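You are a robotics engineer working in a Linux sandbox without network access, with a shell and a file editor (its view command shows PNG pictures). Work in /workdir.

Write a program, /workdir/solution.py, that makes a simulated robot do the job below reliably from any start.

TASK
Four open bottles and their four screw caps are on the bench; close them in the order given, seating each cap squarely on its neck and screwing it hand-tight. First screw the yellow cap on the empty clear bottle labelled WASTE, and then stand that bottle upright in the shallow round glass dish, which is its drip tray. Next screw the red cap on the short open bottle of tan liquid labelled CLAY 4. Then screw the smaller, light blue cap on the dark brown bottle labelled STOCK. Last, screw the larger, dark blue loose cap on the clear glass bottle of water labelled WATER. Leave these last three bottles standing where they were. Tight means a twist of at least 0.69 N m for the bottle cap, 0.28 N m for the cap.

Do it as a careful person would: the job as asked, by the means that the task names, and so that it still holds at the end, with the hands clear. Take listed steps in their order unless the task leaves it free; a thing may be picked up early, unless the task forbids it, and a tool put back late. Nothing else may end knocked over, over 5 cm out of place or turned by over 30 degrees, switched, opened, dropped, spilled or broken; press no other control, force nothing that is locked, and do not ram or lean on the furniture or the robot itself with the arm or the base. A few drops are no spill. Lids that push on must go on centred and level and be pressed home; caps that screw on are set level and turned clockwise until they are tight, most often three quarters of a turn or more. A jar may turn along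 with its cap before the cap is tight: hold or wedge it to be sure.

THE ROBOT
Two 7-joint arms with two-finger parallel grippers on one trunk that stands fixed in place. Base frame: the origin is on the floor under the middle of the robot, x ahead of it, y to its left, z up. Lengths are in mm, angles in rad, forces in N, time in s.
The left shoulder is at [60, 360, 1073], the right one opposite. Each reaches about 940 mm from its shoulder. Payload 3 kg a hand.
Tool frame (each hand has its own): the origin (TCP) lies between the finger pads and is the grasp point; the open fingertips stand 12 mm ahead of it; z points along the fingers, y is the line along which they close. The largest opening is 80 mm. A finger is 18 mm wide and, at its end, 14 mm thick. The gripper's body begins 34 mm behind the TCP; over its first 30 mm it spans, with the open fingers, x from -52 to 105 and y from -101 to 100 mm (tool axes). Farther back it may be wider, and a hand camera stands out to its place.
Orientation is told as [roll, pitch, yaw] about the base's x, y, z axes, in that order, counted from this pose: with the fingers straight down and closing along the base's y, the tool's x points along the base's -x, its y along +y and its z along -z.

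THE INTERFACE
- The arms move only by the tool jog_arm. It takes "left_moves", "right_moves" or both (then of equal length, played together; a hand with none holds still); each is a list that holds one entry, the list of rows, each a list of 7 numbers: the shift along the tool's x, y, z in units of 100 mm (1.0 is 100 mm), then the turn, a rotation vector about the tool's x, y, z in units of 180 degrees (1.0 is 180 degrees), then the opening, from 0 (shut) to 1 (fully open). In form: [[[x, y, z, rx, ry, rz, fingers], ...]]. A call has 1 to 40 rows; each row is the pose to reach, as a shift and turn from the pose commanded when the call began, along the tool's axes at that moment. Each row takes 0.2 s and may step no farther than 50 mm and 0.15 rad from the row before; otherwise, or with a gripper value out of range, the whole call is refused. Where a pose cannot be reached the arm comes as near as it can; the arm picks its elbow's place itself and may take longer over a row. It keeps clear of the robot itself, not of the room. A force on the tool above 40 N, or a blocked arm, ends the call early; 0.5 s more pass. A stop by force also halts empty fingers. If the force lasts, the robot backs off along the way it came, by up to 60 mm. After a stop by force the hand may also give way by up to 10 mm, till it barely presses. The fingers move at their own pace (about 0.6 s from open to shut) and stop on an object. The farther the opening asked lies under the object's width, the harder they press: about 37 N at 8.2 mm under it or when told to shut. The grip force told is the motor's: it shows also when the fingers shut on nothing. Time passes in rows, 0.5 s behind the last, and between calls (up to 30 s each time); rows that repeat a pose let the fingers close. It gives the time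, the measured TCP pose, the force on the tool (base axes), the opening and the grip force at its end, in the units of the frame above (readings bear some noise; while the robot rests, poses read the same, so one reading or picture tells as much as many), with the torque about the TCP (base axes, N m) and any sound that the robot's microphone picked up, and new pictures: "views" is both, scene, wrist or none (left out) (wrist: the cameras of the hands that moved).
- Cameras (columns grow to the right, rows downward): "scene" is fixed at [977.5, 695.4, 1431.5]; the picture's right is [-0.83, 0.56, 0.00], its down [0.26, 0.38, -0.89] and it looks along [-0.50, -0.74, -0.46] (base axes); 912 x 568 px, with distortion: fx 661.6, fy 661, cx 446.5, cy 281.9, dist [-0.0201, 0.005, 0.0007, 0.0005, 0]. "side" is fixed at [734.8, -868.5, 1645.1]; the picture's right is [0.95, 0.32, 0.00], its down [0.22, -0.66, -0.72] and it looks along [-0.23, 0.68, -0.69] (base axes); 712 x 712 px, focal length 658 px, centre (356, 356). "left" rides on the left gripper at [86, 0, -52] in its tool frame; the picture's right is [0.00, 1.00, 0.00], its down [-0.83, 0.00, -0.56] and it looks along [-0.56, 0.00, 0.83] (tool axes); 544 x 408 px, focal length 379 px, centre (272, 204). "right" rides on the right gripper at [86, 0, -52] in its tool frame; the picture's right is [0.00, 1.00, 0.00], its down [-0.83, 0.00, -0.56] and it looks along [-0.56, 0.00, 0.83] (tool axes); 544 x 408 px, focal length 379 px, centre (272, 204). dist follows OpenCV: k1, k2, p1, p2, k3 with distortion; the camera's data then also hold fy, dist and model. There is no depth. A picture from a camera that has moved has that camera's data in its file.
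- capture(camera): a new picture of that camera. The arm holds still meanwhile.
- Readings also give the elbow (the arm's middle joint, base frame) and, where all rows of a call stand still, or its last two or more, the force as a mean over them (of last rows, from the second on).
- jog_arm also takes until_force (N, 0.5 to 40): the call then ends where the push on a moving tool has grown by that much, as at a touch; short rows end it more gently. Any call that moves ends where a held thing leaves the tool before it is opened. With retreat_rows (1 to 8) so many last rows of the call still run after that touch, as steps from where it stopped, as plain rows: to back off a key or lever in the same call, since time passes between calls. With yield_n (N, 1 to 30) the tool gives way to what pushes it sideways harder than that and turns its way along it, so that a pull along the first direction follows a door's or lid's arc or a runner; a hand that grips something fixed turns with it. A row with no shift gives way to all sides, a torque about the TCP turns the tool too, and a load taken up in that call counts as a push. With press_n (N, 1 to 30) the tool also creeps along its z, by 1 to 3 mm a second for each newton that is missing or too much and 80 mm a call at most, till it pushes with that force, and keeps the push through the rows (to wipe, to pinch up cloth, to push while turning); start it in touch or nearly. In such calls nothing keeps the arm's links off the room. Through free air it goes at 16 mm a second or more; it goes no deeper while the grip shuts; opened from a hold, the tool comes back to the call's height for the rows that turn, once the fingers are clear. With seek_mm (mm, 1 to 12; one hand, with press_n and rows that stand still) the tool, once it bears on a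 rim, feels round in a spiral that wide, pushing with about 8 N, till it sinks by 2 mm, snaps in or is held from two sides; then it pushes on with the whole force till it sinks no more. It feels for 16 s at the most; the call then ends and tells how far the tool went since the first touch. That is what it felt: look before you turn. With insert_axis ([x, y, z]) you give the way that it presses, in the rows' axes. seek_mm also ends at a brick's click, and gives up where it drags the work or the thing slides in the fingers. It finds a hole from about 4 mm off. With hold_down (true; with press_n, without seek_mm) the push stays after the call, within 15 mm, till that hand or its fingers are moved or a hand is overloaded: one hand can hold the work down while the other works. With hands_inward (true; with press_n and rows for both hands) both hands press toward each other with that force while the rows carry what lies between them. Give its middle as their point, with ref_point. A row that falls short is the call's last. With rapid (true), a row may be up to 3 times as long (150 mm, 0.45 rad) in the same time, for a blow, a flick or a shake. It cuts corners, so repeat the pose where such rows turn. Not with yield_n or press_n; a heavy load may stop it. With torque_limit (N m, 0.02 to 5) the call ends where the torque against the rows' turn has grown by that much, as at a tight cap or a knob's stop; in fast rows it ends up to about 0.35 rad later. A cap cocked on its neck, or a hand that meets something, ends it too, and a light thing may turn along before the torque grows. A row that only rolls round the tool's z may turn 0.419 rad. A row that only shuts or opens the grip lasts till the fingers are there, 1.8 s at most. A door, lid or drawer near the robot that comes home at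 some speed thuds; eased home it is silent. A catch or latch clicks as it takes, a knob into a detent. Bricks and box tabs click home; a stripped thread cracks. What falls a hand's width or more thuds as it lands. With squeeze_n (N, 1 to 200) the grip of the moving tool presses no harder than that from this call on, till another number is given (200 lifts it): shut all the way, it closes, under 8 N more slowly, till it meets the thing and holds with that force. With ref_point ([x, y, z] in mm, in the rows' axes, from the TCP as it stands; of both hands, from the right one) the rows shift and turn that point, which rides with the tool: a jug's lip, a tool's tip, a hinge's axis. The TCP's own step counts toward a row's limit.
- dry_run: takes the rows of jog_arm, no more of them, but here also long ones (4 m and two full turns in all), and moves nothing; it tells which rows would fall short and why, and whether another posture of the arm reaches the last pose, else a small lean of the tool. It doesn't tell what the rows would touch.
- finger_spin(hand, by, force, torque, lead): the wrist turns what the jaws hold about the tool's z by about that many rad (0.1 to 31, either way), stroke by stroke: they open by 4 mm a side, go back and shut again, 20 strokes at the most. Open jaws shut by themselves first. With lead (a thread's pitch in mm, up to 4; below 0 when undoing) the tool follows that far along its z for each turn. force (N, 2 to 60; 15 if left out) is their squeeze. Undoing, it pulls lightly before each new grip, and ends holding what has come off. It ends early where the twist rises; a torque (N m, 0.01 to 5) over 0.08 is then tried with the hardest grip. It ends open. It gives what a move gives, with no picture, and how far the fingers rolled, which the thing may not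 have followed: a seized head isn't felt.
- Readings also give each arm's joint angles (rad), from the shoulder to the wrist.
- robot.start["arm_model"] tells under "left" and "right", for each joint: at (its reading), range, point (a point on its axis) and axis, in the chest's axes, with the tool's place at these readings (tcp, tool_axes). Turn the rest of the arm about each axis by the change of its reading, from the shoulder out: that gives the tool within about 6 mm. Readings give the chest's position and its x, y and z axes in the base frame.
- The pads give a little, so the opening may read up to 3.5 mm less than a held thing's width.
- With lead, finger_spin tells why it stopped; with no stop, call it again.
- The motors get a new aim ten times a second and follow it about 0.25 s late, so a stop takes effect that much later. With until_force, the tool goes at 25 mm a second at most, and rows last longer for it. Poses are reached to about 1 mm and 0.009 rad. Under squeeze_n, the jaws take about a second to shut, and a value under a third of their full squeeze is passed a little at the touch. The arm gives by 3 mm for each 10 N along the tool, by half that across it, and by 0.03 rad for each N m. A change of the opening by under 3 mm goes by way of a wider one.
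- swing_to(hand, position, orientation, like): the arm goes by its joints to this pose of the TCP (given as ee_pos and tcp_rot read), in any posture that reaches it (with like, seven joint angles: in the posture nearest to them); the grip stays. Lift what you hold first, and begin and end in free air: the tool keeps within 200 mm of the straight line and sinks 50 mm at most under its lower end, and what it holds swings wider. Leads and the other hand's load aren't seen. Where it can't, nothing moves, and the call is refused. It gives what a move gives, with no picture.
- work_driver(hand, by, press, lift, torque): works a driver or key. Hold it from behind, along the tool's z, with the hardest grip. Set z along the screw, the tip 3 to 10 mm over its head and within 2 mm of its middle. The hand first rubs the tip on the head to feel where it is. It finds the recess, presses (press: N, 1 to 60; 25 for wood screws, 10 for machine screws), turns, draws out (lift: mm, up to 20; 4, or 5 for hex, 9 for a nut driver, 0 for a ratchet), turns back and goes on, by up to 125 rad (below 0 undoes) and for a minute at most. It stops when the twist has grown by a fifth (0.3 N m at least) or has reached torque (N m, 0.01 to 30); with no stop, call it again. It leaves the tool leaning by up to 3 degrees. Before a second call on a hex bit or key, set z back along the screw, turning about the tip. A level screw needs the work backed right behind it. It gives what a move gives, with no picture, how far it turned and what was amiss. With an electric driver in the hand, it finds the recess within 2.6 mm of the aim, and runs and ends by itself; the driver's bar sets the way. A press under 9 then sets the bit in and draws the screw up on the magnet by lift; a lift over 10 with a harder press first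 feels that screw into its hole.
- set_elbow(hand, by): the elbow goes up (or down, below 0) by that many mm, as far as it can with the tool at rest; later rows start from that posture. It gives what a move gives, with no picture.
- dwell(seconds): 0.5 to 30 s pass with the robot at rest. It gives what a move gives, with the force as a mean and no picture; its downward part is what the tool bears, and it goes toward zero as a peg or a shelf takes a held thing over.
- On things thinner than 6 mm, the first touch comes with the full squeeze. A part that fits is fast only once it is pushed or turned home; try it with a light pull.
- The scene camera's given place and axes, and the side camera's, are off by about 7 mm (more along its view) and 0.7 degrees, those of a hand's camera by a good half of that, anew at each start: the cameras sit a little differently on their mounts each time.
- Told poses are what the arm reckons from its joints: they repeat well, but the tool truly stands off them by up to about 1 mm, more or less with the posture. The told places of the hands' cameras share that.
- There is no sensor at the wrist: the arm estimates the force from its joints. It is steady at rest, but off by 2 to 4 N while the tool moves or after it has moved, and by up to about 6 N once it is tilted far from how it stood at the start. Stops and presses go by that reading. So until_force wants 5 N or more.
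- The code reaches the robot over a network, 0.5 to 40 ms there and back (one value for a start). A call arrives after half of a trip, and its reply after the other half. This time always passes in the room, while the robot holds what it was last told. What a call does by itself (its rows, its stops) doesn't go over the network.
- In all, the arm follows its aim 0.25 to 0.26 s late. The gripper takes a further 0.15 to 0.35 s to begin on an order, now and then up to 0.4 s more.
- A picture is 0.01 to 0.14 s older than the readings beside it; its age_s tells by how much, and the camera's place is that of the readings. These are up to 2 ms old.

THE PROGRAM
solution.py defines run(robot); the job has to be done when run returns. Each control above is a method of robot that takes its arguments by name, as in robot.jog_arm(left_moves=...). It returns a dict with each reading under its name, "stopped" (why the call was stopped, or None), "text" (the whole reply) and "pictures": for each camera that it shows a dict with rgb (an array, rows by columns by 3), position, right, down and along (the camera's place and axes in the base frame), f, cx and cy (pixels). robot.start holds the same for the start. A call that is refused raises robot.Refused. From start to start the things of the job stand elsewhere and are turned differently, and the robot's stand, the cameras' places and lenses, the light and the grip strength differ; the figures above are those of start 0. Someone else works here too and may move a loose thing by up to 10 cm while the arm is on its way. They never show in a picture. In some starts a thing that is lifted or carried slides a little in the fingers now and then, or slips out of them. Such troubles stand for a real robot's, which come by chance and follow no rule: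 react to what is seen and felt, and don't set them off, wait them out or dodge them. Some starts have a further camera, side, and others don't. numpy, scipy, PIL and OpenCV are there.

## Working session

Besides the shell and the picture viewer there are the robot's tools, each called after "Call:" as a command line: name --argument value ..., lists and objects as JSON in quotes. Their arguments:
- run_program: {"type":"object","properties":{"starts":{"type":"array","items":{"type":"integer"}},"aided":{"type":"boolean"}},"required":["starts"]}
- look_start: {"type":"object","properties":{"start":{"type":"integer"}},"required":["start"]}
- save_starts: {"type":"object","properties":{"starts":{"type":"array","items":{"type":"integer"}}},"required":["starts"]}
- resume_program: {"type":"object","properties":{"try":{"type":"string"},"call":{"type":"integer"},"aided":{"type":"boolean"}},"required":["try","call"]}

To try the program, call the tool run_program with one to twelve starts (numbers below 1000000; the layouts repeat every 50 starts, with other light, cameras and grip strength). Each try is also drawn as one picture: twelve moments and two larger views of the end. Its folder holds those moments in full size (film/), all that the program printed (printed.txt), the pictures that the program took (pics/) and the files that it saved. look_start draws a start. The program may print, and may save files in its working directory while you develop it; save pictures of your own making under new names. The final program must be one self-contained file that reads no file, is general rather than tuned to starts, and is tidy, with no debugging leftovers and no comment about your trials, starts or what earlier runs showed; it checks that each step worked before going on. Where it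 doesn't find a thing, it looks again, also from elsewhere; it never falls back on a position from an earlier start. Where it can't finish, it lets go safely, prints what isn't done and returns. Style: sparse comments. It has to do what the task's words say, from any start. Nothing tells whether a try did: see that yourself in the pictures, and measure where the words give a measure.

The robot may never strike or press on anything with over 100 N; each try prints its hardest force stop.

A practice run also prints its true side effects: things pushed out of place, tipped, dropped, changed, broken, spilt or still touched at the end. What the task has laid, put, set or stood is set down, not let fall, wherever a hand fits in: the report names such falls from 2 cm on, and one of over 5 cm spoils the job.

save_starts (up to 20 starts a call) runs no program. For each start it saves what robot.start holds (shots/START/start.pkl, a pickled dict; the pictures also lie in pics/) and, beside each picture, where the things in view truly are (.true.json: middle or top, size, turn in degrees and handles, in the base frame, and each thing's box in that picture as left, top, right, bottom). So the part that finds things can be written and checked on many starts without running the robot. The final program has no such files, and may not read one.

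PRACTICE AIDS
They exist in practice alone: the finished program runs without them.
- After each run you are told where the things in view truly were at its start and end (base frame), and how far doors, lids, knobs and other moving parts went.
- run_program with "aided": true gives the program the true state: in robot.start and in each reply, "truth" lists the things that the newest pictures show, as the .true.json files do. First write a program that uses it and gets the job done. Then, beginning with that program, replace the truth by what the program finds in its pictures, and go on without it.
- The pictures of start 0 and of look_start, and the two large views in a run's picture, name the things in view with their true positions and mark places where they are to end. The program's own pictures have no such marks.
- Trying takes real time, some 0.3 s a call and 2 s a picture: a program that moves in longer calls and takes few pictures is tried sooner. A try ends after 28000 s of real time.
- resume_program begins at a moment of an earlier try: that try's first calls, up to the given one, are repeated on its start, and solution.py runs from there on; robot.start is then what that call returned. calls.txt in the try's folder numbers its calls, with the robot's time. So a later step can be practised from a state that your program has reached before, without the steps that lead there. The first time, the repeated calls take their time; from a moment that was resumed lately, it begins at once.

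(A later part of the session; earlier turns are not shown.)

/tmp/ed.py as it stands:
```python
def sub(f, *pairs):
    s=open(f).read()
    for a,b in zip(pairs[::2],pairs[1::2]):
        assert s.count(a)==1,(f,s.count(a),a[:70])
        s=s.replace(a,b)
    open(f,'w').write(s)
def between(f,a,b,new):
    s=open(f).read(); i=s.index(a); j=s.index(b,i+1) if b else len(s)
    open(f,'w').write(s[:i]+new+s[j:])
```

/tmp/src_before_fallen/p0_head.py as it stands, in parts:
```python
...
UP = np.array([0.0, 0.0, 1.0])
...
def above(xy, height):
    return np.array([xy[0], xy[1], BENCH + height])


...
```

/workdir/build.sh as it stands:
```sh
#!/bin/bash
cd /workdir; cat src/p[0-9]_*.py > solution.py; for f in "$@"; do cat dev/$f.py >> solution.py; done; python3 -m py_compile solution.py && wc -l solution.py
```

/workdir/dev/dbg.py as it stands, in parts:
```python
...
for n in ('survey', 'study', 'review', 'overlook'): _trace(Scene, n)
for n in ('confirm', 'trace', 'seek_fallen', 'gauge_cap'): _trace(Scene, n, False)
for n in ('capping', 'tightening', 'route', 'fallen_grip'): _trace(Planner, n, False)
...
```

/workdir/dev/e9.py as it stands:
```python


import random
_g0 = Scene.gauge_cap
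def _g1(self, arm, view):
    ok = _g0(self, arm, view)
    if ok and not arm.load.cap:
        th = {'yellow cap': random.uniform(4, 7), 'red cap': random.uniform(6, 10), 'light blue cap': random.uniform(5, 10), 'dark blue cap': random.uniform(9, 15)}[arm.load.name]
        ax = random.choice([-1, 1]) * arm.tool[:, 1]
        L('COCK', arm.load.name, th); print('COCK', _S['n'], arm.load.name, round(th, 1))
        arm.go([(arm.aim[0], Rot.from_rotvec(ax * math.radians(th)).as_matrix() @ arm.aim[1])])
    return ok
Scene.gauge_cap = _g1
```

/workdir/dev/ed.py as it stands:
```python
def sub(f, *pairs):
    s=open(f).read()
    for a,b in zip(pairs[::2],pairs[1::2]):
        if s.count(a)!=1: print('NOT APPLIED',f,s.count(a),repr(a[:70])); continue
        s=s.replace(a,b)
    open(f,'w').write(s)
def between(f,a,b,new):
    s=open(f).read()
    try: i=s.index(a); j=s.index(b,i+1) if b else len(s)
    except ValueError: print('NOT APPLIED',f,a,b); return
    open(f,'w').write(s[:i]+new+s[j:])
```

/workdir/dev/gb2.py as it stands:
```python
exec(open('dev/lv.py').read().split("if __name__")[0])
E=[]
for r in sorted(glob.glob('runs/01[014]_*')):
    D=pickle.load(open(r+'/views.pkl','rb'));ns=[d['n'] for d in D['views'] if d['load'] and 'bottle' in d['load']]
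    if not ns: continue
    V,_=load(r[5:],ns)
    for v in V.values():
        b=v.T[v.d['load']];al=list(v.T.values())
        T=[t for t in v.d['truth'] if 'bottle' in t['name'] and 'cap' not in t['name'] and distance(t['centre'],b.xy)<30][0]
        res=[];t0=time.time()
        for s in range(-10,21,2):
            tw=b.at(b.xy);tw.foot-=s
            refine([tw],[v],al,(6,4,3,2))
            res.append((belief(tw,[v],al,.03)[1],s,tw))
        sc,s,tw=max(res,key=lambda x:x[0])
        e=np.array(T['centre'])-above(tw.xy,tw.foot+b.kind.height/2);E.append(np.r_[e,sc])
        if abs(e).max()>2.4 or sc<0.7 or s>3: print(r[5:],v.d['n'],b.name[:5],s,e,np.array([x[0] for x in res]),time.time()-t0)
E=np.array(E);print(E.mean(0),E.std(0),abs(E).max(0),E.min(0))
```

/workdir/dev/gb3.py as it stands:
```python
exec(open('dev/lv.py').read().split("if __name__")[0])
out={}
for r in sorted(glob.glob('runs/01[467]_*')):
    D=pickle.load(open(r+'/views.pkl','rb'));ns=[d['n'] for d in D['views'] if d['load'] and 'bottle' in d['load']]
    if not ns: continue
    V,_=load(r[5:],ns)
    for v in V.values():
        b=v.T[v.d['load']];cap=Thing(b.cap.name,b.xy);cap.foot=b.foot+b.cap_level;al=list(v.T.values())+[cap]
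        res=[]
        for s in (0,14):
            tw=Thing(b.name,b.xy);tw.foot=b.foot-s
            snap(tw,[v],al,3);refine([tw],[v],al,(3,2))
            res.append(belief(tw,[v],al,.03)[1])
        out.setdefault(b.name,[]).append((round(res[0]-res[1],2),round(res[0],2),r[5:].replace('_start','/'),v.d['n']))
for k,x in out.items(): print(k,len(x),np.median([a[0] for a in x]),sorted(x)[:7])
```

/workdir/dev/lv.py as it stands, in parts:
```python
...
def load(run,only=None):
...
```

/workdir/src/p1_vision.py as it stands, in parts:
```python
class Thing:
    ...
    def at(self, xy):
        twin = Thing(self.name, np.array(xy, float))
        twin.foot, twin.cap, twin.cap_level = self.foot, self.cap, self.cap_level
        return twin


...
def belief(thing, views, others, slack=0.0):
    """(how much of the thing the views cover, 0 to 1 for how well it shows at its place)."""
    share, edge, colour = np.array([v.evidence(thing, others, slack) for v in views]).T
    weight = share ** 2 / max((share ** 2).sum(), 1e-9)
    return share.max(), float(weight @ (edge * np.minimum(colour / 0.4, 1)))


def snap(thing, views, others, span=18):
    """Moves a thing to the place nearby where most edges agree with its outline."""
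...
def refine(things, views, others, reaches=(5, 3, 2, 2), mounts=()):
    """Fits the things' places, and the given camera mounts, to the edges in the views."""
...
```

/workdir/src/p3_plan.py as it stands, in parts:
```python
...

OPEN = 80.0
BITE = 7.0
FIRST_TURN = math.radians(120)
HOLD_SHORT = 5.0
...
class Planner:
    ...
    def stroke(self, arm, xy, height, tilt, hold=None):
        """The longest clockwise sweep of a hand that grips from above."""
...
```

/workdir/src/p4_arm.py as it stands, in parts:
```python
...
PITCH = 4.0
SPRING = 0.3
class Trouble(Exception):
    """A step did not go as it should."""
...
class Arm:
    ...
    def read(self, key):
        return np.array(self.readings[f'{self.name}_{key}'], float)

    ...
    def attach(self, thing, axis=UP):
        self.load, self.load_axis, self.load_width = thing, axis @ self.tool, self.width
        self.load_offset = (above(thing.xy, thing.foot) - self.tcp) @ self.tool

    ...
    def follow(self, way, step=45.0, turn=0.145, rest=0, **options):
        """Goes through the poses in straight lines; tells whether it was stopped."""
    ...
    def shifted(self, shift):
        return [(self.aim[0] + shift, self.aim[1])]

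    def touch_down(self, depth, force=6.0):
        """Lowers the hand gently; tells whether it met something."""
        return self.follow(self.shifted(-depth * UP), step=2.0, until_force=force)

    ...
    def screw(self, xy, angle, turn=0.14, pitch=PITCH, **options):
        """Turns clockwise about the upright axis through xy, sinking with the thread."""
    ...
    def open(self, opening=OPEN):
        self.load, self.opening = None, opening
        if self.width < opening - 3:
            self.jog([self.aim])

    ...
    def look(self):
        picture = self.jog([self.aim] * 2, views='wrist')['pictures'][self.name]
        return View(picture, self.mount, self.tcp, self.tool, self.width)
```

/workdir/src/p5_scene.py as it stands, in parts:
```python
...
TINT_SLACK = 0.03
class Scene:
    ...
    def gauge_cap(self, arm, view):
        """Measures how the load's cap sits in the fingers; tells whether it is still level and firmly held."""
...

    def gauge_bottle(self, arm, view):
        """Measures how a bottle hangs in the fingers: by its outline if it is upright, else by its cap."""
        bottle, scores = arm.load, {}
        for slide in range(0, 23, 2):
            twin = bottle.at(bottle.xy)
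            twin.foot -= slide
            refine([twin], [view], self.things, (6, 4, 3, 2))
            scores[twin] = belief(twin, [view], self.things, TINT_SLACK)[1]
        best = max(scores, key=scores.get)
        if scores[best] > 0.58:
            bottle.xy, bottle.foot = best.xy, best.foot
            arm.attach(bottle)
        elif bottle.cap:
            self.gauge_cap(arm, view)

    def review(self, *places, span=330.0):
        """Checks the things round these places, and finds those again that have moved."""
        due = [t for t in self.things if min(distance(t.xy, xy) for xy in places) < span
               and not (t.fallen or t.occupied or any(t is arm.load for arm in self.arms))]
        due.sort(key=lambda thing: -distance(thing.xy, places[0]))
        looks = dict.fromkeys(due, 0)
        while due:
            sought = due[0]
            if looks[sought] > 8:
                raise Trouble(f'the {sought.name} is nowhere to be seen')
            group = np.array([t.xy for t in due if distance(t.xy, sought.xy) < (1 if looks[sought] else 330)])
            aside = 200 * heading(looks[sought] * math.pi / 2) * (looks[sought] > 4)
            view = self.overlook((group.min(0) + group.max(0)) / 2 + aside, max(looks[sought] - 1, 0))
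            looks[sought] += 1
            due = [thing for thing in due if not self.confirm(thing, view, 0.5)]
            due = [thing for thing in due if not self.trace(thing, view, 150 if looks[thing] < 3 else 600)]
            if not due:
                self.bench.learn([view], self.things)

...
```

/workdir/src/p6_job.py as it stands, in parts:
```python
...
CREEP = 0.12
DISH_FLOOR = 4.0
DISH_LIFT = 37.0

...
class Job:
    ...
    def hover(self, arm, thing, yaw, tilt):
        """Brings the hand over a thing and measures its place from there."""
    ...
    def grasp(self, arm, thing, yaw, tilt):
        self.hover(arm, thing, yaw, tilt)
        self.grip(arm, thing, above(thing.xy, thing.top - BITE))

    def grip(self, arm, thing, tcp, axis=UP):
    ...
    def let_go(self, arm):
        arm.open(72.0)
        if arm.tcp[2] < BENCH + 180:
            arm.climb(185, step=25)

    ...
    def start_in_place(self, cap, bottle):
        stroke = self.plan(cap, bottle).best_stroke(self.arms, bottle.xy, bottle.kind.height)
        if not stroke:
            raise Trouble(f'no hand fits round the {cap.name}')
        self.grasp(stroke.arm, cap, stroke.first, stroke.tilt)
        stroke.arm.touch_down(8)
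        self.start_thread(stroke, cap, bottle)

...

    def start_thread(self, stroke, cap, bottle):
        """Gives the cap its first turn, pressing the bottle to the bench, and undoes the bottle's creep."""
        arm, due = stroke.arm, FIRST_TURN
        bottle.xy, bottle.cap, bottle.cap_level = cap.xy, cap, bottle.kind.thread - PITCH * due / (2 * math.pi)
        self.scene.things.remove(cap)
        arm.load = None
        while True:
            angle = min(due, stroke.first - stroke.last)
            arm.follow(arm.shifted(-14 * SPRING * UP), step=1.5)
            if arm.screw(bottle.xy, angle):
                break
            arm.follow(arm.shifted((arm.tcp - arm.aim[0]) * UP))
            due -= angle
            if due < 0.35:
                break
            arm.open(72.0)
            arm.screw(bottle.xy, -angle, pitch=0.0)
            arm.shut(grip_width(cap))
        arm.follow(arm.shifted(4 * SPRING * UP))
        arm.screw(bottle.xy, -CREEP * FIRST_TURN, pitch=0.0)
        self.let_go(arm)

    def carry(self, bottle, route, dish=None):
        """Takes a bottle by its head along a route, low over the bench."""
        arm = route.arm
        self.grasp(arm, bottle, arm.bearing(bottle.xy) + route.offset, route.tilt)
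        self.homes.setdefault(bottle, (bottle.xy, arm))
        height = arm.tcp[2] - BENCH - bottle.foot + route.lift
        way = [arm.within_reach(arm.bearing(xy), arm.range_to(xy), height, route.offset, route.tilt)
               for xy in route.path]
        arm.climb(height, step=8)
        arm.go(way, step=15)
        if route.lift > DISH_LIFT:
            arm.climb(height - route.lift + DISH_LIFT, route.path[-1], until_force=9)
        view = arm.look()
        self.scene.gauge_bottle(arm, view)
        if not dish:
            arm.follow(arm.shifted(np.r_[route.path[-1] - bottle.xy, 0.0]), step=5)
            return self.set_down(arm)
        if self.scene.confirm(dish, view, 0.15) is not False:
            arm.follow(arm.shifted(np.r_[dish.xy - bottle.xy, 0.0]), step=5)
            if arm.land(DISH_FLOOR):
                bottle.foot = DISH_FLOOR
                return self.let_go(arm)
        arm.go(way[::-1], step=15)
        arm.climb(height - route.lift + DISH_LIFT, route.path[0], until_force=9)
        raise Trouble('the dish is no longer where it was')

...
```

View /workdir/v/m.png

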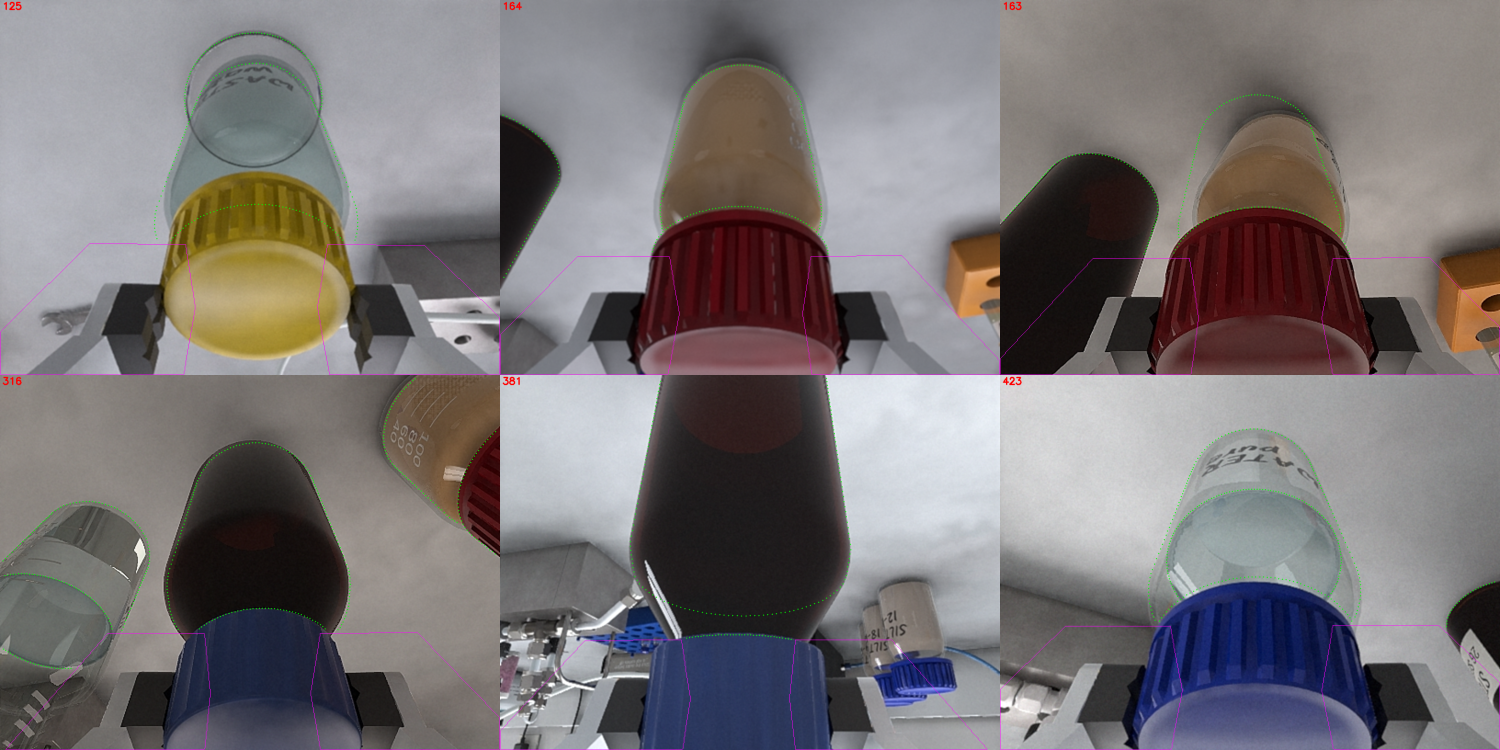

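```bash
cd /workdir && python3 - <<'EOF'
exec(open('dev/ed.py').read())
between('src/p5_scene.py','    def gauge_bottle','    def review','''    def best_level(self, bottle, levels, view):
        """The bottle as it fits the view best with its foot at one of the levels, and how well it does."""
        scores = {}
        for level in levels:
            twin = bottle.at(bottle.xy)
            twin.foot = level
            snap(twin, [view], self.things, 3)
            refine([twin], [view], self.things, (3, 2))
            scores[twin] = belief(twin, [view], self.things, TINT_SLACK)[1]
        return max(scores.items(), key=lambda item: item[1])

    def gauge_bottle(self, arm, view):
        """Measures how a bottle hangs in the fingers: by its outline if it is upright, else by its cap."""
        bottle = arm.load
        twin, score = self.best_level(bottle, bottle.foot - np.arange(0, 23, 2), view)
        if score > 0.58:
            bottle.xy, bottle.foot = twin.xy, twin.foot
            arm.attach(bottle)
        elif bottle.cap:
            self.gauge_cap(arm, view)

''')
between('src/p6_job.py','    def start_thread','    def carry','''    def start_thread(self, stroke, cap, bottle):
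        """Lets the cap settle squarely on the thread and gives it its first turn, pressing the bottle to the bench."""
        arm, span = stroke.arm, stroke.first - stroke.last
        count = math.ceil((FIRST_TURN - 0.35) / span)
        angle = min(span, FIRST_TURN / count)
        bottle.xy, cap.astray = cap.xy, True
        for k in range(count):
            arm.open(AJAR)
            if k:
                arm.screw(bottle.xy, -angle, pitch=0.0)
            self.grip(arm, cap, above(bottle.xy, cap.top - BITE))
            arm.follow(arm.shifted(-14 * SPRING * UP), step=1.5)
            if arm.screw(bottle.xy, angle):
                raise Trouble(f'the hand met something while turning the {cap.name}')
            arm.follow(arm.shifted((arm.tcp - arm.aim[0]) * UP))
        self.try_thread(arm, cap, bottle)

    def try_thread(self, arm, cap, bottle):
        """Lifts the cap a little. If the thread has caught, the bottle comes along and its creep can be undone."""
        arm.follow(arm.shifted(CHECK_LIFT * UP), step=5)
        twin, score = self.scene.best_level(bottle, (0.0, CHECK_LIFT), arm.look())
        caught = twin.foot > 0 and score > 0.4
        if caught:
            arm.screw(bottle.xy, -CREEP * FIRST_TURN, pitch=0.0)
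        arm.touch_down(CHECK_LIFT + 8)
        self.let_go(arm)
        if not caught:
            raise Trouble(f'the {cap.name} has not caught the thread')
        bottle.xy, bottle.cap, bottle.cap_level = twin.xy, cap, bottle.kind.thread - PITCH * FIRST_TURN / (2 * math.pi)
        self.scene.things.remove(cap)

''')
sub('src/p6_job.py','DISH_FLOOR = 4.0\n','CHECK_LIFT = 14.0\nDISH_FLOOR = 4.0\n',
'''        self.grasp(stroke.arm, cap, stroke.first, stroke.tilt)
        stroke.arm.touch_down(8)
''','''        self.hover(stroke.arm, cap, stroke.first, stroke.tilt)
''')
sub('src/p3_plan.py','OPEN = 80.0\n','OPEN = 80.0\nAJAR = 72.0\n')
import re
for f in ('src/p3_plan.py','src/p6_job.py'):
    s=open(f).read()
    s=re.sub(r'(open\(|opening = )72\.0',r'\1AJAR',s); s=s.replace(', 72)',', AJAR)'); open(f,'w').write(s)
import glob
for f in glob.glob('src/p*.py'):
    s=open(f).read(); s=re.sub(r'\.fallen\b','.astray',s); open(f,'w').write(s)
sub('dev/dbg.py',"'gauge_cap')","'gauge_cap', 'best_level')")
sub('dev/gb2.py','refine([tw],[v],al,(6,4,3,2))','snap(tw,[v],al,3);refine([tw],[v],al,(3,2))','range(-10,21,2)','range(0,23,2)')
EOF
grep -n "72\b" src/*.py; OMP_NUM_THREADS=1 python3 dev/gb2.py | sed 's/array//; s/  */ /g'
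```

```text
src/p3_plan.py:25:AJAR = 72.0
010_start0 152 WASTE 2 [-3.27 1.84 2.2 ] [0.63 0.7 0.57 0.55 0.54 0.53 0.5 0.46 0.42 0.4 0.41 0.33] 0.19597363471984863
010_start13 134 WASTE 2 [-1.99 1.15 2.2 ] [0.66 0.7 0.69 0.54 0.54 0.49 0.51 0.41 0.38 0.31 0.33 0.26] 0.18775033950805664
010_start8 119 WASTE 4 [-3.57 3.38 4.5 ] [0.72 0.73 0.74 0.54 0.51 0.47 0.42 0.36 0.28 0.31 0.32 0.32] 0.19744634628295898
011_start14 136 WASTE 2 [-2.54 0.08 1.69] [0.68 0.76 0.64 0.46 0.44 0.41 0.41 0.4 0.37 0.37 0.31 0.35] 0.1982131004333496
011_start15 128 WASTE 0 [-1.56 0.81 -0.3 ] [0.67 0.64 0.48 0.44 0.45 0.44 0.36 0.29 0.25 0.28 0.3 0.28] 0.19918155670166016
011_start18 205 WASTE 0 [-0.22 0.2 -0.1 ] [0.65 0.42 0.38 0.42 0.37 0.31 0.33 0.3 0.31 0.31 0.29 0.34] 0.19950246810913086
011_start22 125 WASTE 2 [-2.86 -1.21 2.5 ] [0.68 0.75 0.56 0.53 0.54 0.54 0.49 0.45 0.38 0.33 0.3 0.28] 0.2021777629852295
014_start24 125 WASTE 2 [-2.98 -0.71 1.7 ] [0.69 0.76 0.61 0.57 0.53 0.49 0.49 0.43 0.37 0.35 0.37 0.36] 0.19990777969360352
014_start5 117 WASTE 0 [ 0.15 -0.1 0.4 ] [0.69 0.68 0.52 0.5 0.5 0.46 0.42 0.38 0.34 0.36 0.34 0.29] 0.20264649391174316
014_start7 288 STOCK 16 [ 1.31 0.42 -1.1 ] [0.4 0.37 0.41 0.43 0.39 0.41 0.4 0.52 0.72 0.65 0.59 0.63] 0.19766902923583984
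014_start9 152 WASTE 0 [-1.04 3.46 -0.01] [0.71 0.7 0.59 0.55 0.52 0.51 0.45 0.39 0.37 0.34 0.32 0.32] 0.19765448570251465
014_start9 181 WASTE 2 [-2.5 3.41 2. ] [0.64 0.75 0.61 0.56 0.55 0.53 0.48 0.44 0.4 0.4 0.3 0.29] 0.19891834259033203
014_start9 356 WATER 0 [-1.76 2.45 0.6 ] [0.71 0.66 0.6 0.58 0.5 0.48 0.48 0.46 0.43 0.43 0.37 0.37] 0.22978758811950684
[-0.6 0.19 0.36 0.77] [1.12 1.09 0.87 0.06] [3.57 3.46 4.5 0.93] [-3.57 -1.61 -1.1 0.65]
```

```bash
cd /workdir && python3 - <<'EOF'
exec(open('dev/ed.py').read())
sub('src/p5_scene.py','''            snap(twin, [view], self.things, 3)
            refine([twin], [view], self.things, (3, 2))
''','''            refine([twin], [view], self.things, (6, 4, 3, 2))
''')
sub('dev/gb3.py','snap(tw,[v],al,3);refine([tw],[v],al,(3,2))','refine([tw],[v],al,(6,4,3,2))')
sub('dev/e9.py',"random.uniform(9, 15)","random.uniform(5, 9)","if ok and not arm.load.cap:","if ok and not arm.load.cap and random.random() < 0.35:")
EOF
OMP_NUM_THREADS=1 python3 dev/gb3.py | sed 's/array//; s/  */ /g'; ./build.sh dbg e9
```

```text
WASTE bottle 30 0.37 [(-0.25, 0.58, '016/58', 125), (0.18, 0.78, '014/18', 116), (0.23, 0.87, '014/7', 127), (0.32, 0.84, '016/62', 124), (0.33, 0.83, '014/27', 134), (0.33, 0.84, '016/56', 126), (0.33, 0.86, '014/27', 69)]
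CLAY 4 bottle 30 0.29 [(-0.02, 0.18, '017/8', 163), (0.22, 0.84, '017/8', 255), (0.23, 0.85, '014/3', 214), (0.24, 0.83, '016/52', 163), (0.25, 0.81, '016/58', 160), (0.25, 0.85, '016/58', 219), (0.25, 0.88, '014/5', 206)]
WATER bottle 26 0.38 [(0.01, 0.16, '017/29', 405), (0.03, 0.03, '017/29', 385), (0.11, 0.27, '017/11', 346), (0.16, 0.18, '017/11', 368), (0.3, 0.74, '016/78', 485), (0.33, 0.83, '014/14', 359), (0.35, 0.82, '014/24', 342)]
STOCK bottle 12 0.48 [(-0.02, 0.45, '014/7', 288), (0.05, 0.48, '016/78', 381), (0.11, 0.54, '016/78', 293), (0.2, 0.85, '017/8', 316), (0.4, 0.78, '016/60', 335), (0.48, 0.91, '016/60', 277), (0.48, 0.92, '014/18', 343)]
1932 solution.py
```

```bash
cd /workdir && sed -i 's/twin.foot > 0 and score > 0.4$/twin.foot > 0 and score > 0.35/' src/p6_job.py && ./build.sh dbg e9
```

```text
1932 solution.py
```

Call:
run_program --starts '[128,64,65,66,67,68,69,70,71,72,73,77]' --aided true

```text
start 128: the program ran to its end; ended at 657 s after 319 calls; force stops 0; side effects: none; picture: runs/018_start128/film.png
truly, at the start (base frame, mm): waste bottle middle [717.0, -26.0, 970.0], turned -84.0 degrees; petri dish middle [687.0, -357.0, 907.0], turned 79.0 degrees; sample bottle middle [741.0, 132.0, 957.0], turned 145.0 degrees; lab bottle middle [841.0, 17.0, 968.0], turned 63.0 degrees; water bottle middle [803.0, -199.0, 970.0], turned -68.0 degrees; bottle cap middle [680.0, 230.0, 915.0], turned -90.0 degrees; bottle cap middle [750.0, 310.0, 913.0], turned -90.0 degrees; bottle cap middle [670.0, -230.0, 913.0], turned -90.0 degrees; cap middle [670.0, -110.0, 913.0], turned -90.0 degrees
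truly, at the end (base frame, mm): waste bottle middle [685.0, -358.0, 974.0], turned -116.0 degrees; petri dish middle [687.0, -357.0, 907.0], turned 79.0 degrees; sample bottle middle [740.0, 132.0, 957.0], turned 39.0 degrees; lab bottle middle [841.0, 17.0, 968.0], turned 63.0 degrees; water bottle middle [803.0, -199.0, 970.0], turned -68.0 degrees
truly, parts that move: centrifuge mains switch turns from -12 (shut) to 12 (open) degrees: -12 at the start, -12 to -12 on the way, -12 at the end; centrifuge lid turns from 0 (shut) to 100 (open) degrees: -0 at the start, -0 to -0 on the way, -0 at the end; centrifuge stop button slides from 0 (shut) to 3 (open) mm: -0 at the start, -0 to -0 on the way, -0 at the end
COCK 49 yellow cap 6.4
COCK 150 red cap 9.9
!! 173 try_thread the red cap has not caught the thread
!! 203 review the CLAY 4 bottle is nowhere to be seen
!! 232 review the CLAY 4 bottle is nowhere to be seen
!! 260 review the CLAY 4 bottle is nowhere to be seen
!! 290 review the CLAY 4 bottle is nowhere to be seen
!! 316 review the CLAY 4 bottle is nowhere to be seen
Stopped: the CLAY 4 bottle is nowhere to be seen.
Not done: put the red cap on the CLAY 4 bottle; tighten the red cap; leave the CLAY 4 bottle where it was; put the light blue cap on the STOCK bottle; tighten the light blue cap; leave the STOCK bottle where it was; put the dark blue cap on the WATER bottle; tighten the dark blue cap; leave the WATER bottle where it was; check the place of the WASTE bottle; check the place of the CLAY 4 bottle; check the place of the STOCK bottle
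real 955 s, cpu 19 s, calls 319, views 84

start 64: the program ran to its end; ended at 925 s after 468 calls; force stops 0; side effects: none; picture: runs/018_start64/film.png
truly, at the start (base frame, mm): waste bottle middle [755.0, -9.0, 970.0], turned -65.0 degrees; petri dish middle [694.0, -577.0, 907.0], turned -59.0 degrees; sample bottle middle [755.0, 105.0, 957.0], turned -126.0 degrees; lab bottle middle [599.0, -71.0, 968.0], turned -76.0 degrees; water bottle middle [747.0, -361.0, 970.0], turned 131.0 degrees; bottle cap middle [620.0, -280.0, 913.0], turned -90.0 degrees; bottle cap middle [630.0, 180.0, 915.0], turned -90.0 degrees; long capillary tube middle [873.0, -446.0, 1072.0]; medium capillary tube middle [900.0, -329.0, 1072.0]; green capillary tube middle [884.0, -393.0, 1037.0]; cap middle [620.0, -160.0, 913.0], turned -90.0 degrees; bottle cap middle [700.0, 260.0, 913.0], turned -90.0 degrees; gas manifold middle [872.0, -315.0, 994.0], turned -90.0 degrees; vial head middle [897.0, -407.0, 995.0], turned -90.0 degrees; vial head middle [887.0, -468.0, 995.0], turned -90.0 degrees; vial head middle [911.0, -346.0, 1000.0], turned -90.0 degrees
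truly, at the end (base frame, mm): waste bottle middle [693.0, -577.0, 974.0], turned -109.0 degrees; petri dish middle [694.0, -577.0, 907.0], turned -59.0 degrees; sample bottle middle [755.0, 105.0, 957.0], turned -122.0 degrees; lab bottle middle [600.0, -71.0, 968.0], turned -66.0 degrees; water bottle middle [744.0, -361.0, 970.0], turned 129.0 degrees
truly, parts that move: centrifuge mains switch turns from -12 (shut) to 12 (open) degrees: -12 at the start, -12 to -12 on the way, -12 at the end; centrifuge stop button slides from 0 (shut) to 3 (open) mm: -0 at the start, -0 to -0 on the way, -0 at the end; centrifuge lid turns from 0 (shut) to 100 (open) degrees: -0 at the start, -0 to -0 on the way, -0 at the end; top drawer slides from 0 (shut) to 475 (open) mm: 0 at the start, 0 to 0 on the way, 0 at the end
COCK 164 red cap 6.9
All four bottles are closed.
real 1512 s, cpu 21 s, calls 468, views 73

start 65: the program ran to its end; ended at 756 s after 363 calls; force stops 0; side effects: none; picture: runs/018_start65/film.png
truly, at the start (base frame, mm): waste bottle middle [638.0, -11.0, 970.0], turned 104.0 degrees; petri dish middle [776.0, -589.0, 907.0], turned -19.0 degrees; sample bottle middle [750.0, 97.0, 957.0], turned 174.0 degrees; lab bottle middle [782.0, -128.0, 968.0], turned -11.0 degrees; water bottle middle [647.0, -402.0, 970.0], turned 136.0 degrees; bottle cap middle [680.0, 180.0, 915.0], turned -90.0 degrees; bottle cap middle [750.0, 260.0, 913.0], turned -90.0 degrees; bottle cap middle [670.0, -280.0, 913.0], turned -90.0 degrees; cap middle [670.0, -160.0, 913.0], turned -90.0 degrees; tube cap middle [989.0, 220.0, 966.0], turned -90.0 degrees; tube cap middle [989.0, 260.0, 966.0], turned -90.0 degrees; sample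 tube middle [989.0, 220.0, 936.0], turned -90.0 degrees
truly, at the end (base frame, mm): waste bottle middle [775.0, -588.0, 974.0], turned 35.0 degrees; petri dish middle [776.0, -589.0, 907.0], turned -19.0 degrees; sample bottle middle [748.0, 94.0, 957.0], turned 68.0 degrees; lab bottle middle [782.0, -128.0, 968.0], turned -11.0 degrees; water bottle middle [647.0, -402.0, 970.0], turned 136.0 degrees
truly, parts that move: centrifuge mains switch turns from -12 (shut) to 12 (open) degrees: -12 at the start, -12 to -12 on the way, -12 at the end; centrifuge stop button slides from 0 (shut) to 3 (open) mm: -0 at the start, -0 to -0 on the way, -0 at the end; centrifuge start button slides from 0 (shut) to 3 (open) mm: -0 at the start, -0 to -0 on the way, -0 at the end
COCK 51 yellow cap 5.7
!! 68 try_thread the yellow cap has not caught the thread
COCK 179 red cap 8.0
!! 208 try_thread the red cap has not caught the thread
!! 238 review the CLAY 4 bottle is nowhere to be seen
!! 267 review the CLAY 4 bottle is nowhere to be seen
!! 295 review the CLAY 4 bottle is nowhere to be seen
!! 328 review the CLAY 4 bottle is nowhere to be seen
!! 359 review the CLAY 4 bottle is nowhere to be seen
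Stopped: the CLAY 4 bottle is nowhere to be seen.
Not done: put the red cap on the CLAY 4 bottle; tighten the red cap; leave the CLAY 4 bottle where it was; put the light blue cap on the STOCK bottle; tighten the light blue cap; leave the STOCK bottle where it was; put the dark blue cap on the WATER bottle; tighten the dark blue cap; leave the WATER bottle where it was; check the place of the WASTE bottle; check the place of the CLAY 4 bottle; check the place of the STOCK bottle
real 1083 s, cpu 21 s, calls 363, views 94

start 66: the program ran to its end; ended at 1001 s after 530 calls; force stops 0; side effects: none; picture: runs/018_start66/film.png
truly, at the start (base frame, mm): waste bottle middle [664.0, 92.0, 970.0], turned -114.0 degrees; petri dish middle [765.0, -480.0, 907.0], turned 78.0 degrees; sample bottle middle [820.0, 150.0, 957.0], turned -90.0 degrees; lab bottle middle [803.0, 61.0, 968.0], turned -20.0 degrees; water bottle middle [661.0, -28.0, 970.0], turned -11.0 degrees; bottle cap middle [670.0, -230.0, 913.0], turned -90.0 degrees; medium capillary tube middle [950.0, -280.0, 1072.0]; long capillary tube middle [923.0, -396.0, 1072.0]; cap middle [670.0, -110.0, 913.0], turned -90.0 degrees; green capillary tube middle [934.0, -343.0, 1037.0]; bottle cap middle [680.0, 230.0, 915.0], turned -90.0 degrees; gas manifold middle [921.0, -265.0, 994.0], turned -90.0 degrees; vial head middle [961.0, -297.0, 1000.0], turned -90.0 degrees; vial head middle [947.0, -357.0, 995.0], turned -90.0 degrees; vial head middle [969.0, -233.0, 998.0], turned -90.0 degrees; bottle cap middle [750.0, 310.0, 913.0], turned -90.0 degrees
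truly, at the end (base frame, mm): waste bottle middle [764.0, -479.0, 974.0], turned -168.0 degrees; petri dish middle [765.0, -480.0, 907.0], turned 78.0 degrees; sample bottle middle [819.0, 150.0, 957.0], turned -96.0 degrees; lab bottle middle [803.0, 60.0, 968.0], turned -17.0 degrees; water bottle middle [659.0, -28.0, 970.0], turned -7.0 degrees
truly, parts that move: centrifuge mains switch turns from -12 (shut) to 12 (open) degrees: -12 at the start, -12 to -12 on the way, -12 at the end; top drawer slides from 0 (shut) to 475 (open) mm: 0 at the start, 0 to 0 on the way, 0 at the end
COCK 51 yellow cap 4.7
COCK 279 light blue cap 8.3
!! 280 seat the left hand did not get through
COCK 304 light blue cap 6.9
All four bottles are closed.
real 1651 s, cpu 18 s, calls 530, views 76

start 67: the program ran to its end; ended at 675 s after 327 calls; force stops 0; side effects: none; picture: runs/018_start67/film.png
truly, at the start (base frame, mm): waste bottle middle [666.0, 52.0, 970.0], turned 131.0 degrees; petri dish middle [698.0, -309.0, 907.0], turned -36.0 degrees; sample bottle middle [607.0, 158.0, 957.0], turned 168.0 degrees; lab bottle middle [771.0, 50.0, 968.0], turned -175.0 degrees; water bottle middle [737.0, -83.0, 970.0], turned -21.0 degrees; bottle cap middle [630.0, 280.0, 915.0], turned -90.0 degrees; bottle cap middle [700.0, 360.0, 913.0], turned -90.0 degrees; bottle cap middle [620.0, -180.0, 913.0], turned -90.0 degrees; long capillary tube middle [873.0, -346.0, 1072.0]; medium capillary tube middle [900.0, -229.0, 1072.0]; green capillary tube middle [884.0, -293.0, 1037.0]; cap middle [620.0, -60.0, 913.0], turned -90.0 degrees; gas manifold middle [872.0, -215.0, 994.0], turned -90.0 degrees; centrifuge mains switch middle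 [796.0, 585.0, 941.0], turned to -12.0 degrees (shut -12.0, open 12.0); vial head middle [897.0, -307.0, 995.0], turned -90.0 degrees; vial head middle [887.0, -368.0, 995.0], turned -90.0 degrees
truly, at the end (base frame, mm): waste bottle middle [698.0, -309.0, 974.0], turned 95.0 degrees; petri dish middle [698.0, -309.0, 907.0], turned -36.0 degrees; sample bottle middle [606.0, 160.0, 957.0], turned 160.0 degrees; lab bottle middle [771.0, 50.0, 968.0], turned -175.0 degrees; water bottle middle [737.0, -83.0, 970.0], turned -21.0 degrees
truly, parts that move: centrifuge mains switch turns from -12 (shut) to 12 (open) degrees: -12 at the start, -12 to -12 on the way, -12 at the end; centrifuge stop button slides from 0 (shut) to 3 (open) mm: -0 at the start, -0 to -0 on the way, -0 at the end
!! 162 try_thread the red cap has not caught the thread
!! 192 review the CLAY 4 bottle is nowhere to be seen
!! 226 review the CLAY 4 bottle is nowhere to be seen
!! 261 review the CLAY 4 bottle is nowhere to be seen
!! 292 review the CLAY 4 bottle is nowhere to be seen
!! 324 review the CLAY 4 bottle is nowhere to be seen
Stopped: the CLAY 4 bottle is nowhere to be seen.
Not done: put the red cap on the CLAY 4 bottle; tighten the red cap; leave the CLAY 4 bottle where it was; put the light blue cap on the STOCK bottle; tighten the light blue cap; leave the STOCK bottle where it was; put the dark blue cap on the WATER bottle; tighten the dark blue cap; leave the WATER bottle where it was; check the place of the WASTE bottle; check the place of the CLAY 4 bottle; check the place of the STOCK bottle
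real 954 s, cpu 18 s, calls 327, views 84

start 68: the program ran to its end; ended at 919 s after 491 calls; force stops 0; side effects: none; picture: runs/018_start68/film.png
truly, at the start (base frame, mm): waste bottle middle [678.0, 174.0, 970.0], turned -145.0 degrees; petri dish middle [761.0, -115.0, 907.0], turned -2.0 degrees; sample bottle middle [777.0, 171.0, 957.0], turned 11.0 degrees; lab bottle middle [791.0, 37.0, 968.0], turned 162.0 degrees; water bottle middle [643.0, 24.0, 970.0], turned -5.0 degrees; cap middle [620.0, -60.0, 913.0], turned -90.0 degrees; bottle cap middle [620.0, -180.0, 913.0], turned -90.0 degrees; bottle cap middle [630.0, 280.0, 915.0], turned -90.0 degrees; bottle cap middle [700.0, 360.0, 913.0], turned -90.0 degrees; medium capillary tube middle [900.0, -230.0, 1072.0]; gas manifold middle [871.0, -215.0, 994.0], turned -90.0 degrees; green capillary tube middle [884.0, -293.0, 1037.0]; long capillary tube middle [873.0, -346.0, 1072.0]
truly, at the end (base frame, mm): waste bottle middle [759.0, -116.0, 974.0], turned -158.0 degrees; petri dish middle [761.0, -115.0, 907.0], turned -2.0 degrees; sample bottle middle [778.0, 171.0, 957.0], turned 17.0 degrees; lab bottle middle [791.0, 36.0, 968.0], turned 169.0 degrees; water bottle middle [642.0, 16.0, 970.0], turned 2.0 degrees
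truly, parts that move: centrifuge mains switch turns from -12 (shut) to 12 (open) degrees: -12 at the start, -12 to -12 on the way, -12 at the end; top drawer slides from 0 (shut) to 475 (open) mm: 0 at the start, 0 to 0 on the way, 0 at the end
COCK 45 yellow cap 4.1
!! 145 carry the WASTE bottle slipped out of the fingers
COCK 276 light blue cap 6.0
All four bottles are closed.
real 1572 s, cpu 21 s, calls 491, views 70

start 69: the program ran to its end; ended at 882 s after 466 calls; force stops 0; side effects: none; picture: runs/018_start69/film.png
truly, at the start (base frame, mm): waste bottle middle [599.0, 77.0, 970.0], turned 30.0 degrees; petri dish middle [707.0, -427.0, 907.0], turned 74.0 degrees; sample bottle middle [736.0, 47.0, 957.0], turned -170.0 degrees; lab bottle middle [725.0, -84.0, 968.0], turned 113.0 degrees; water bottle middle [747.0, -294.0, 970.0], turned -23.0 degrees; bottle cap middle [620.0, -280.0, 913.0], turned -90.0 degrees; bottle cap middle [630.0, 180.0, 915.0], turned -90.0 degrees; cap middle [620.0, -160.0, 913.0], turned -90.0 degrees; bottle cap middle [700.0, 260.0, 913.0], turned -90.0 degrees; medium capillary tube middle [900.0, -329.0, 1072.0]; long capillary tube middle [873.0, -446.0, 1072.0]; green capillary tube middle [884.0, -393.0, 1037.0]; gas manifold middle [872.0, -315.0, 994.0], turned -90.0 degrees; vial head middle [911.0, -346.0, 1000.0], turned -90.0 degrees; vial head middle [919.0, -283.0, 998.0], turned -90.0 degrees; vial head middle [897.0, -407.0, 995.0], turned -90.0 degrees
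truly, at the end (base frame, mm): waste bottle middle [707.0, -427.0, 974.0], turned -28.0 degrees; petri dish middle [707.0, -427.0, 907.0], turned 74.0 degrees; sample bottle middle [736.0, 47.0, 957.0], turned -166.0 degrees; lab bottle middle [724.0, -84.0, 968.0], turned 117.0 degrees; water bottle middle [747.0, -293.0, 970.0], turned -22.0 degrees
truly, parts that move: centrifuge mains switch turns from -12 (shut) to 12 (open) degrees: -12 at the start, -12 to -12 on the way, -12 at the end; centrifuge stop button slides from 0 (shut) to 3 (open) mm: -0 at the start, -0 to -0 on the way, -0 at the end
All four bottles are closed.
real 1510 s, cpu 20 s, calls 466, views 67

start 70: the program ran to its end; ended at 811 s after 417 calls; force stops 0; side effects: none; picture: runs/018_start70/film.png
truly, at the start (base frame, mm): waste bottle middle [585.0, 84.0, 970.0], turned -18.0 degrees; petri dish middle [714.0, -465.0, 907.0], turned 146.0 degrees; sample bottle middle [753.0, 137.0, 957.0], turned 58.0 degrees; lab bottle middle [783.0, -31.0, 968.0], turned -177.0 degrees; water bottle middle [637.0, -337.0, 970.0], turned 114.0 degrees; bottle cap middle [620.0, -230.0, 913.0], turned -90.0 degrees; long capillary tube middle [873.0, -396.0, 1072.0]; medium capillary tube middle [900.0, -279.0, 1072.0]; cap middle [620.0, -110.0, 913.0], turned -90.0 degrees; green capillary tube middle [884.0, -343.0, 1037.0]; bottle cap middle [630.0, 230.0, 915.0], turned -90.0 degrees; gas manifold middle [872.0, -265.0, 994.0], turned -90.0 degrees; vial head middle [897.0, -357.0, 995.0], turned -90.0 degrees; vial head middle [887.0, -418.0, 995.0], turned -90.0 degrees; vial head middle [911.0, -296.0, 1000.0], turned -90.0 degrees; bottle cap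 middle [700.0, 310.0, 913.0], turned -90.0 degrees
truly, at the end (base frame, mm): waste bottle middle [714.0, -465.0, 974.0], turned -61.0 degrees; petri dish middle [714.0, -465.0, 907.0], turned 146.0 degrees; sample bottle middle [755.0, 134.0, 957.0], turned 41.0 degrees; lab bottle middle [783.0, -30.0, 968.0], turned 172.0 degrees; water bottle middle [632.0, -340.0, 970.0], turned 120.0 degrees
truly, parts that move: centrifuge mains switch turns from -12 (shut) to 12 (open) degrees: -12 at the start, -12 to -12 on the way, -12 at the end; top drawer slides from 0 (shut) to 475 (open) mm: 0 at the start, 0 to 0 on the way, 0 at the end
COCK 234 light blue cap 5.1
All four bottles are closed.
real 1348 s, cpu 16 s, calls 417, views 59

start 71: the program ran to its end; ended at 869 s after 446 calls; force stops 0; side effects: none; picture: runs/018_start71/film.png
truly, at the start (base frame, mm): waste bottle middle [654.0, 15.0, 970.0], turned -178.0 degrees; petri dish middle [749.0, -395.0, 907.0], turned -107.0 degrees; sample bottle middle [659.0, 132.0, 957.0], turned 20.0 degrees; lab bottle middle [709.0, -130.0, 968.0], turned 179.0 degrees; water bottle middle [716.0, -259.0, 970.0], turned -163.0 degrees; bottle cap middle [630.0, 230.0, 915.0], turned -90.0 degrees; bottle cap middle [700.0, 310.0, 913.0], turned -90.0 degrees; bottle cap middle [620.0, -230.0, 913.0], turned -90.0 degrees; cap middle [620.0, -110.0, 913.0], turned -90.0 degrees
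truly, at the end (base frame, mm): waste bottle middle [749.0, -396.0, 974.0], turned 153.0 degrees; petri dish middle [749.0, -395.0, 907.0], turned -107.0 degrees; sample bottle middle [659.0, 131.0, 957.0], turned 24.0 degrees; lab bottle middle [706.0, -128.0, 968.0], turned 173.0 degrees; water bottle middle [714.0, -259.0, 970.0], turned 103.0 degrees
truly, parts that move: centrifuge mains switch turns from -12 (shut) to 12 (open) degrees: -12 at the start, -12 to -12 on the way, -12 at the end; top drawer slides from 0 (shut) to 475 (open) mm: 0 at the start, 0 to 0 on the way, 0 at the end
COCK 49 yellow cap 5.7
!! 236 try_thread the light blue cap has not caught the thread
COCK 318 dark blue cap 8.9
!! 336 try_thread the dark blue cap has not caught the thread
All four bottles are closed.
real 1425 s, cpu 23 s, calls 446, views 82

start 72: the program ran to its end; ended at 867 s after 456 calls; force stops 0; side effects: none; picture: runs/018_start72/film.png
truly, at the start (base frame, mm): waste bottle middle [605.0, 14.0, 970.0], turned 108.0 degrees; petri dish middle [591.0, -412.0, 907.0], turned -77.0 degrees; sample bottle middle [740.0, 106.0, 957.0], turned -16.0 degrees; lab bottle middle [582.0, 114.0, 968.0], turned 177.0 degrees; water bottle middle [696.0, -245.0, 970.0], turned 158.0 degrees; bottle cap middle [570.0, -230.0, 913.0], turned -90.0 degrees; bottle cap middle [580.0, 230.0, 915.0], turned -90.0 degrees; cap middle [570.0, -110.0, 913.0], turned -90.0 degrees; bottle cap middle [650.0, 310.0, 913.0], turned -90.0 degrees; green capillary tube middle [834.0, -343.0, 1037.0]; gas manifold middle [821.0, -265.0, 994.0], turned -90.0 degrees; vial head middle [861.0, -297.0, 1000.0], turned -90.0 degrees; vial head middle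 [869.0, -233.0, 998.0], turned -90.0 degrees; vial head middle [847.0, -357.0, 995.0], turned -90.0 degrees; glass vial middle [859.0, -296.0, 958.0], turned -90.0 degrees; vial head middle [836.0, -418.0, 995.0], turned -90.0 degrees
truly, at the end (base frame, mm): waste bottle middle [590.0, -412.0, 974.0], turned 54.0 degrees; petri dish middle [591.0, -412.0, 907.0], turned -77.0 degrees; sample bottle middle [739.0, 107.0, 957.0], turned -35.0 degrees; lab bottle middle [661.0, 92.0, 968.0], turned -173.0 degrees; water bottle middle [702.0, -242.0, 970.0], turned 149.0 degrees; bottle cap middle [590.0, -412.0, 1034.0], turned -111.0 degrees
truly, parts that move: centrifuge mains switch turns from -12 (shut) to 12 (open) degrees: -12 at the start, -12 to -12 on the way, -12 at the end; centrifuge stop button slides from 0 (shut) to 3 (open) mm: -0 at the start, -0 to -0 on the way, -0 at the end; centrifuge start button slides from 0 (shut) to 3 (open) mm: -0 at the start, -0 to -0 on the way, -0 at the end; top drawer slides from 0 (shut) to 475 (open) mm: 0 at the start, 0 to 0 on the way, 0 at the end
COCK 49 yellow cap 5.0
COCK 148 red cap 7.4
COCK 368 dark blue cap 6.6
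All four bottles are closed.
real 1489 s, cpu 18 s, calls 456, views 64

start 73: the program ran to its end; ended at 981 s after 507 calls; force stops 0; side effects: none; picture: runs/018_start73/film.png
truly, at the start (base frame, mm): waste bottle middle [578.0, 77.0, 970.0], turned -92.0 degrees; petri dish middle [745.0, -558.0, 907.0], turned 4.0 degrees; sample bottle middle [751.0, 85.0, 957.0], turned -170.0 degrees; lab bottle middle [725.0, -76.0, 968.0], turned -159.0 degrees; water bottle middle [749.0, -218.0, 970.0], turned 66.0 degrees; bottle cap middle [620.0, -230.0, 913.0], turned -90.0 degrees; cap middle [620.0, -110.0, 913.0], turned -90.0 degrees; long capillary tube middle [873.0, -396.0, 1072.0]; green capillary tube middle [884.0, -343.0, 1037.0]; bottle cap middle [630.0, 230.0, 915.0], turned -90.0 degrees; medium capillary tube middle [900.0, -280.0, 1072.0]; gas manifold middle [871.0, -265.0, 994.0], turned -90.0 degrees; vial head middle [897.0, -357.0, 995.0], turned -90.0 degrees; vial head middle [886.0, -418.0, 995.0], turned -90.0 degrees; vial head middle [911.0, -297.0, 1000.0], turned -90.0 degrees
truly, at the end (base frame, mm): waste bottle middle [745.0, -558.0, 974.0], turned -170.0 degrees; petri dish middle [745.0, -558.0, 907.0], turned 4.0 degrees; sample bottle middle [752.0, 85.0, 957.0], turned -156.0 degrees; lab bottle middle [718.0, -84.0, 968.0], turned -159.0 degrees; water bottle middle [750.0, -218.0, 970.0], turned 66.0 degrees
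truly, parts that move: centrifuge mains switch turns from -12 (shut) to 12 (open) degrees: -12 at the start, -12 to -12 on the way, -12 at the end
!! 128 carry the WASTE bottle slipped out of the fingers
!! 146 carry the WASTE bottle slipped out of the fingers
!! 313 try_thread the light blue cap has not caught the thread
All four bottles are closed.
real 1587 s, cpu 25 s, calls 507, views 89

start 77: the program ran to its end; ended at 1013 s after 519 calls; force stops 0; side effects: none; picture: runs/018_start77/film.png
truly, at the start (base frame, mm): waste bottle middle [732.0, 9.0, 970.0], turned -102.0 degrees; petri dish middle [625.0, -536.0, 907.0], turned 47.0 degrees; sample bottle middle [702.0, 119.0, 957.0], turned -50.0 degrees; lab bottle middle [564.0, -23.0, 968.0], turned 73.0 degrees; water bottle middle [737.0, -98.0, 970.0], turned -7.0 degrees; bottle cap middle [570.0, -230.0, 913.0], turned -90.0 degrees; long capillary tube middle [823.0, -396.0, 1072.0]; bottle cap middle [580.0, 230.0, 915.0], turned -90.0 degrees; medium capillary tube middle [850.0, -279.0, 1072.0]; green capillary tube middle [834.0, -343.0, 1037.0]; cap middle [570.0, -110.0, 913.0], turned -90.0 degrees; bottle cap middle [650.0, 310.0, 913.0], turned -90.0 degrees; gas manifold middle [822.0, -265.0, 994.0], turned -90.0 degrees; vial head middle [847.0, -357.0, 995.0], turned -90.0 degrees; vial head middle [861.0, -296.0, 1000.0], turned -90.0 degrees; vial head middle [837.0, -418.0, 995.0], turned -90.0 degrees
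truly, at the end (base frame, mm): waste bottle middle [624.0, -536.0, 974.0], turned -146.0 degrees; petri dish middle [625.0, -536.0, 907.0], turned 47.0 degrees; sample bottle middle [703.0, 119.0, 957.0], turned -41.0 degrees; lab bottle middle [563.0, -23.0, 968.0], turned 87.0 degrees; water bottle middle [737.0, -96.0, 970.0], turned 8.0 degrees; bottle cap middle [624.0, -536.0, 1034.0], turned -85.0 degrees
truly, parts that move: centrifuge mains switch turns from -12 (shut) to 12 (open) degrees: -12 at the start, -12 to -12 on the way, -12 at the end; centrifuge stop button slides from 0 (shut) to 3 (open) mm: -0 at the start, -0 to -0 on the way, -0 at the end; centrifuge start button slides from 0 (shut) to 3 (open) mm: -0 at the start, -0 to -0 on the way, -0 at the end; top drawer slides from 0 (shut) to 475 (open) mm: 0 at the start, 0 to 0 on the way, 0 at the end
COCK 49 yellow cap 6.2
!! 316 hover the dark blue cap slipped out of the fingers
!! 444 turn_home the left fingers shut to 43 mm, not 55 mm
All four bottles are closed.
real 1668 s, cpu 22 s, calls 519, views 78
```

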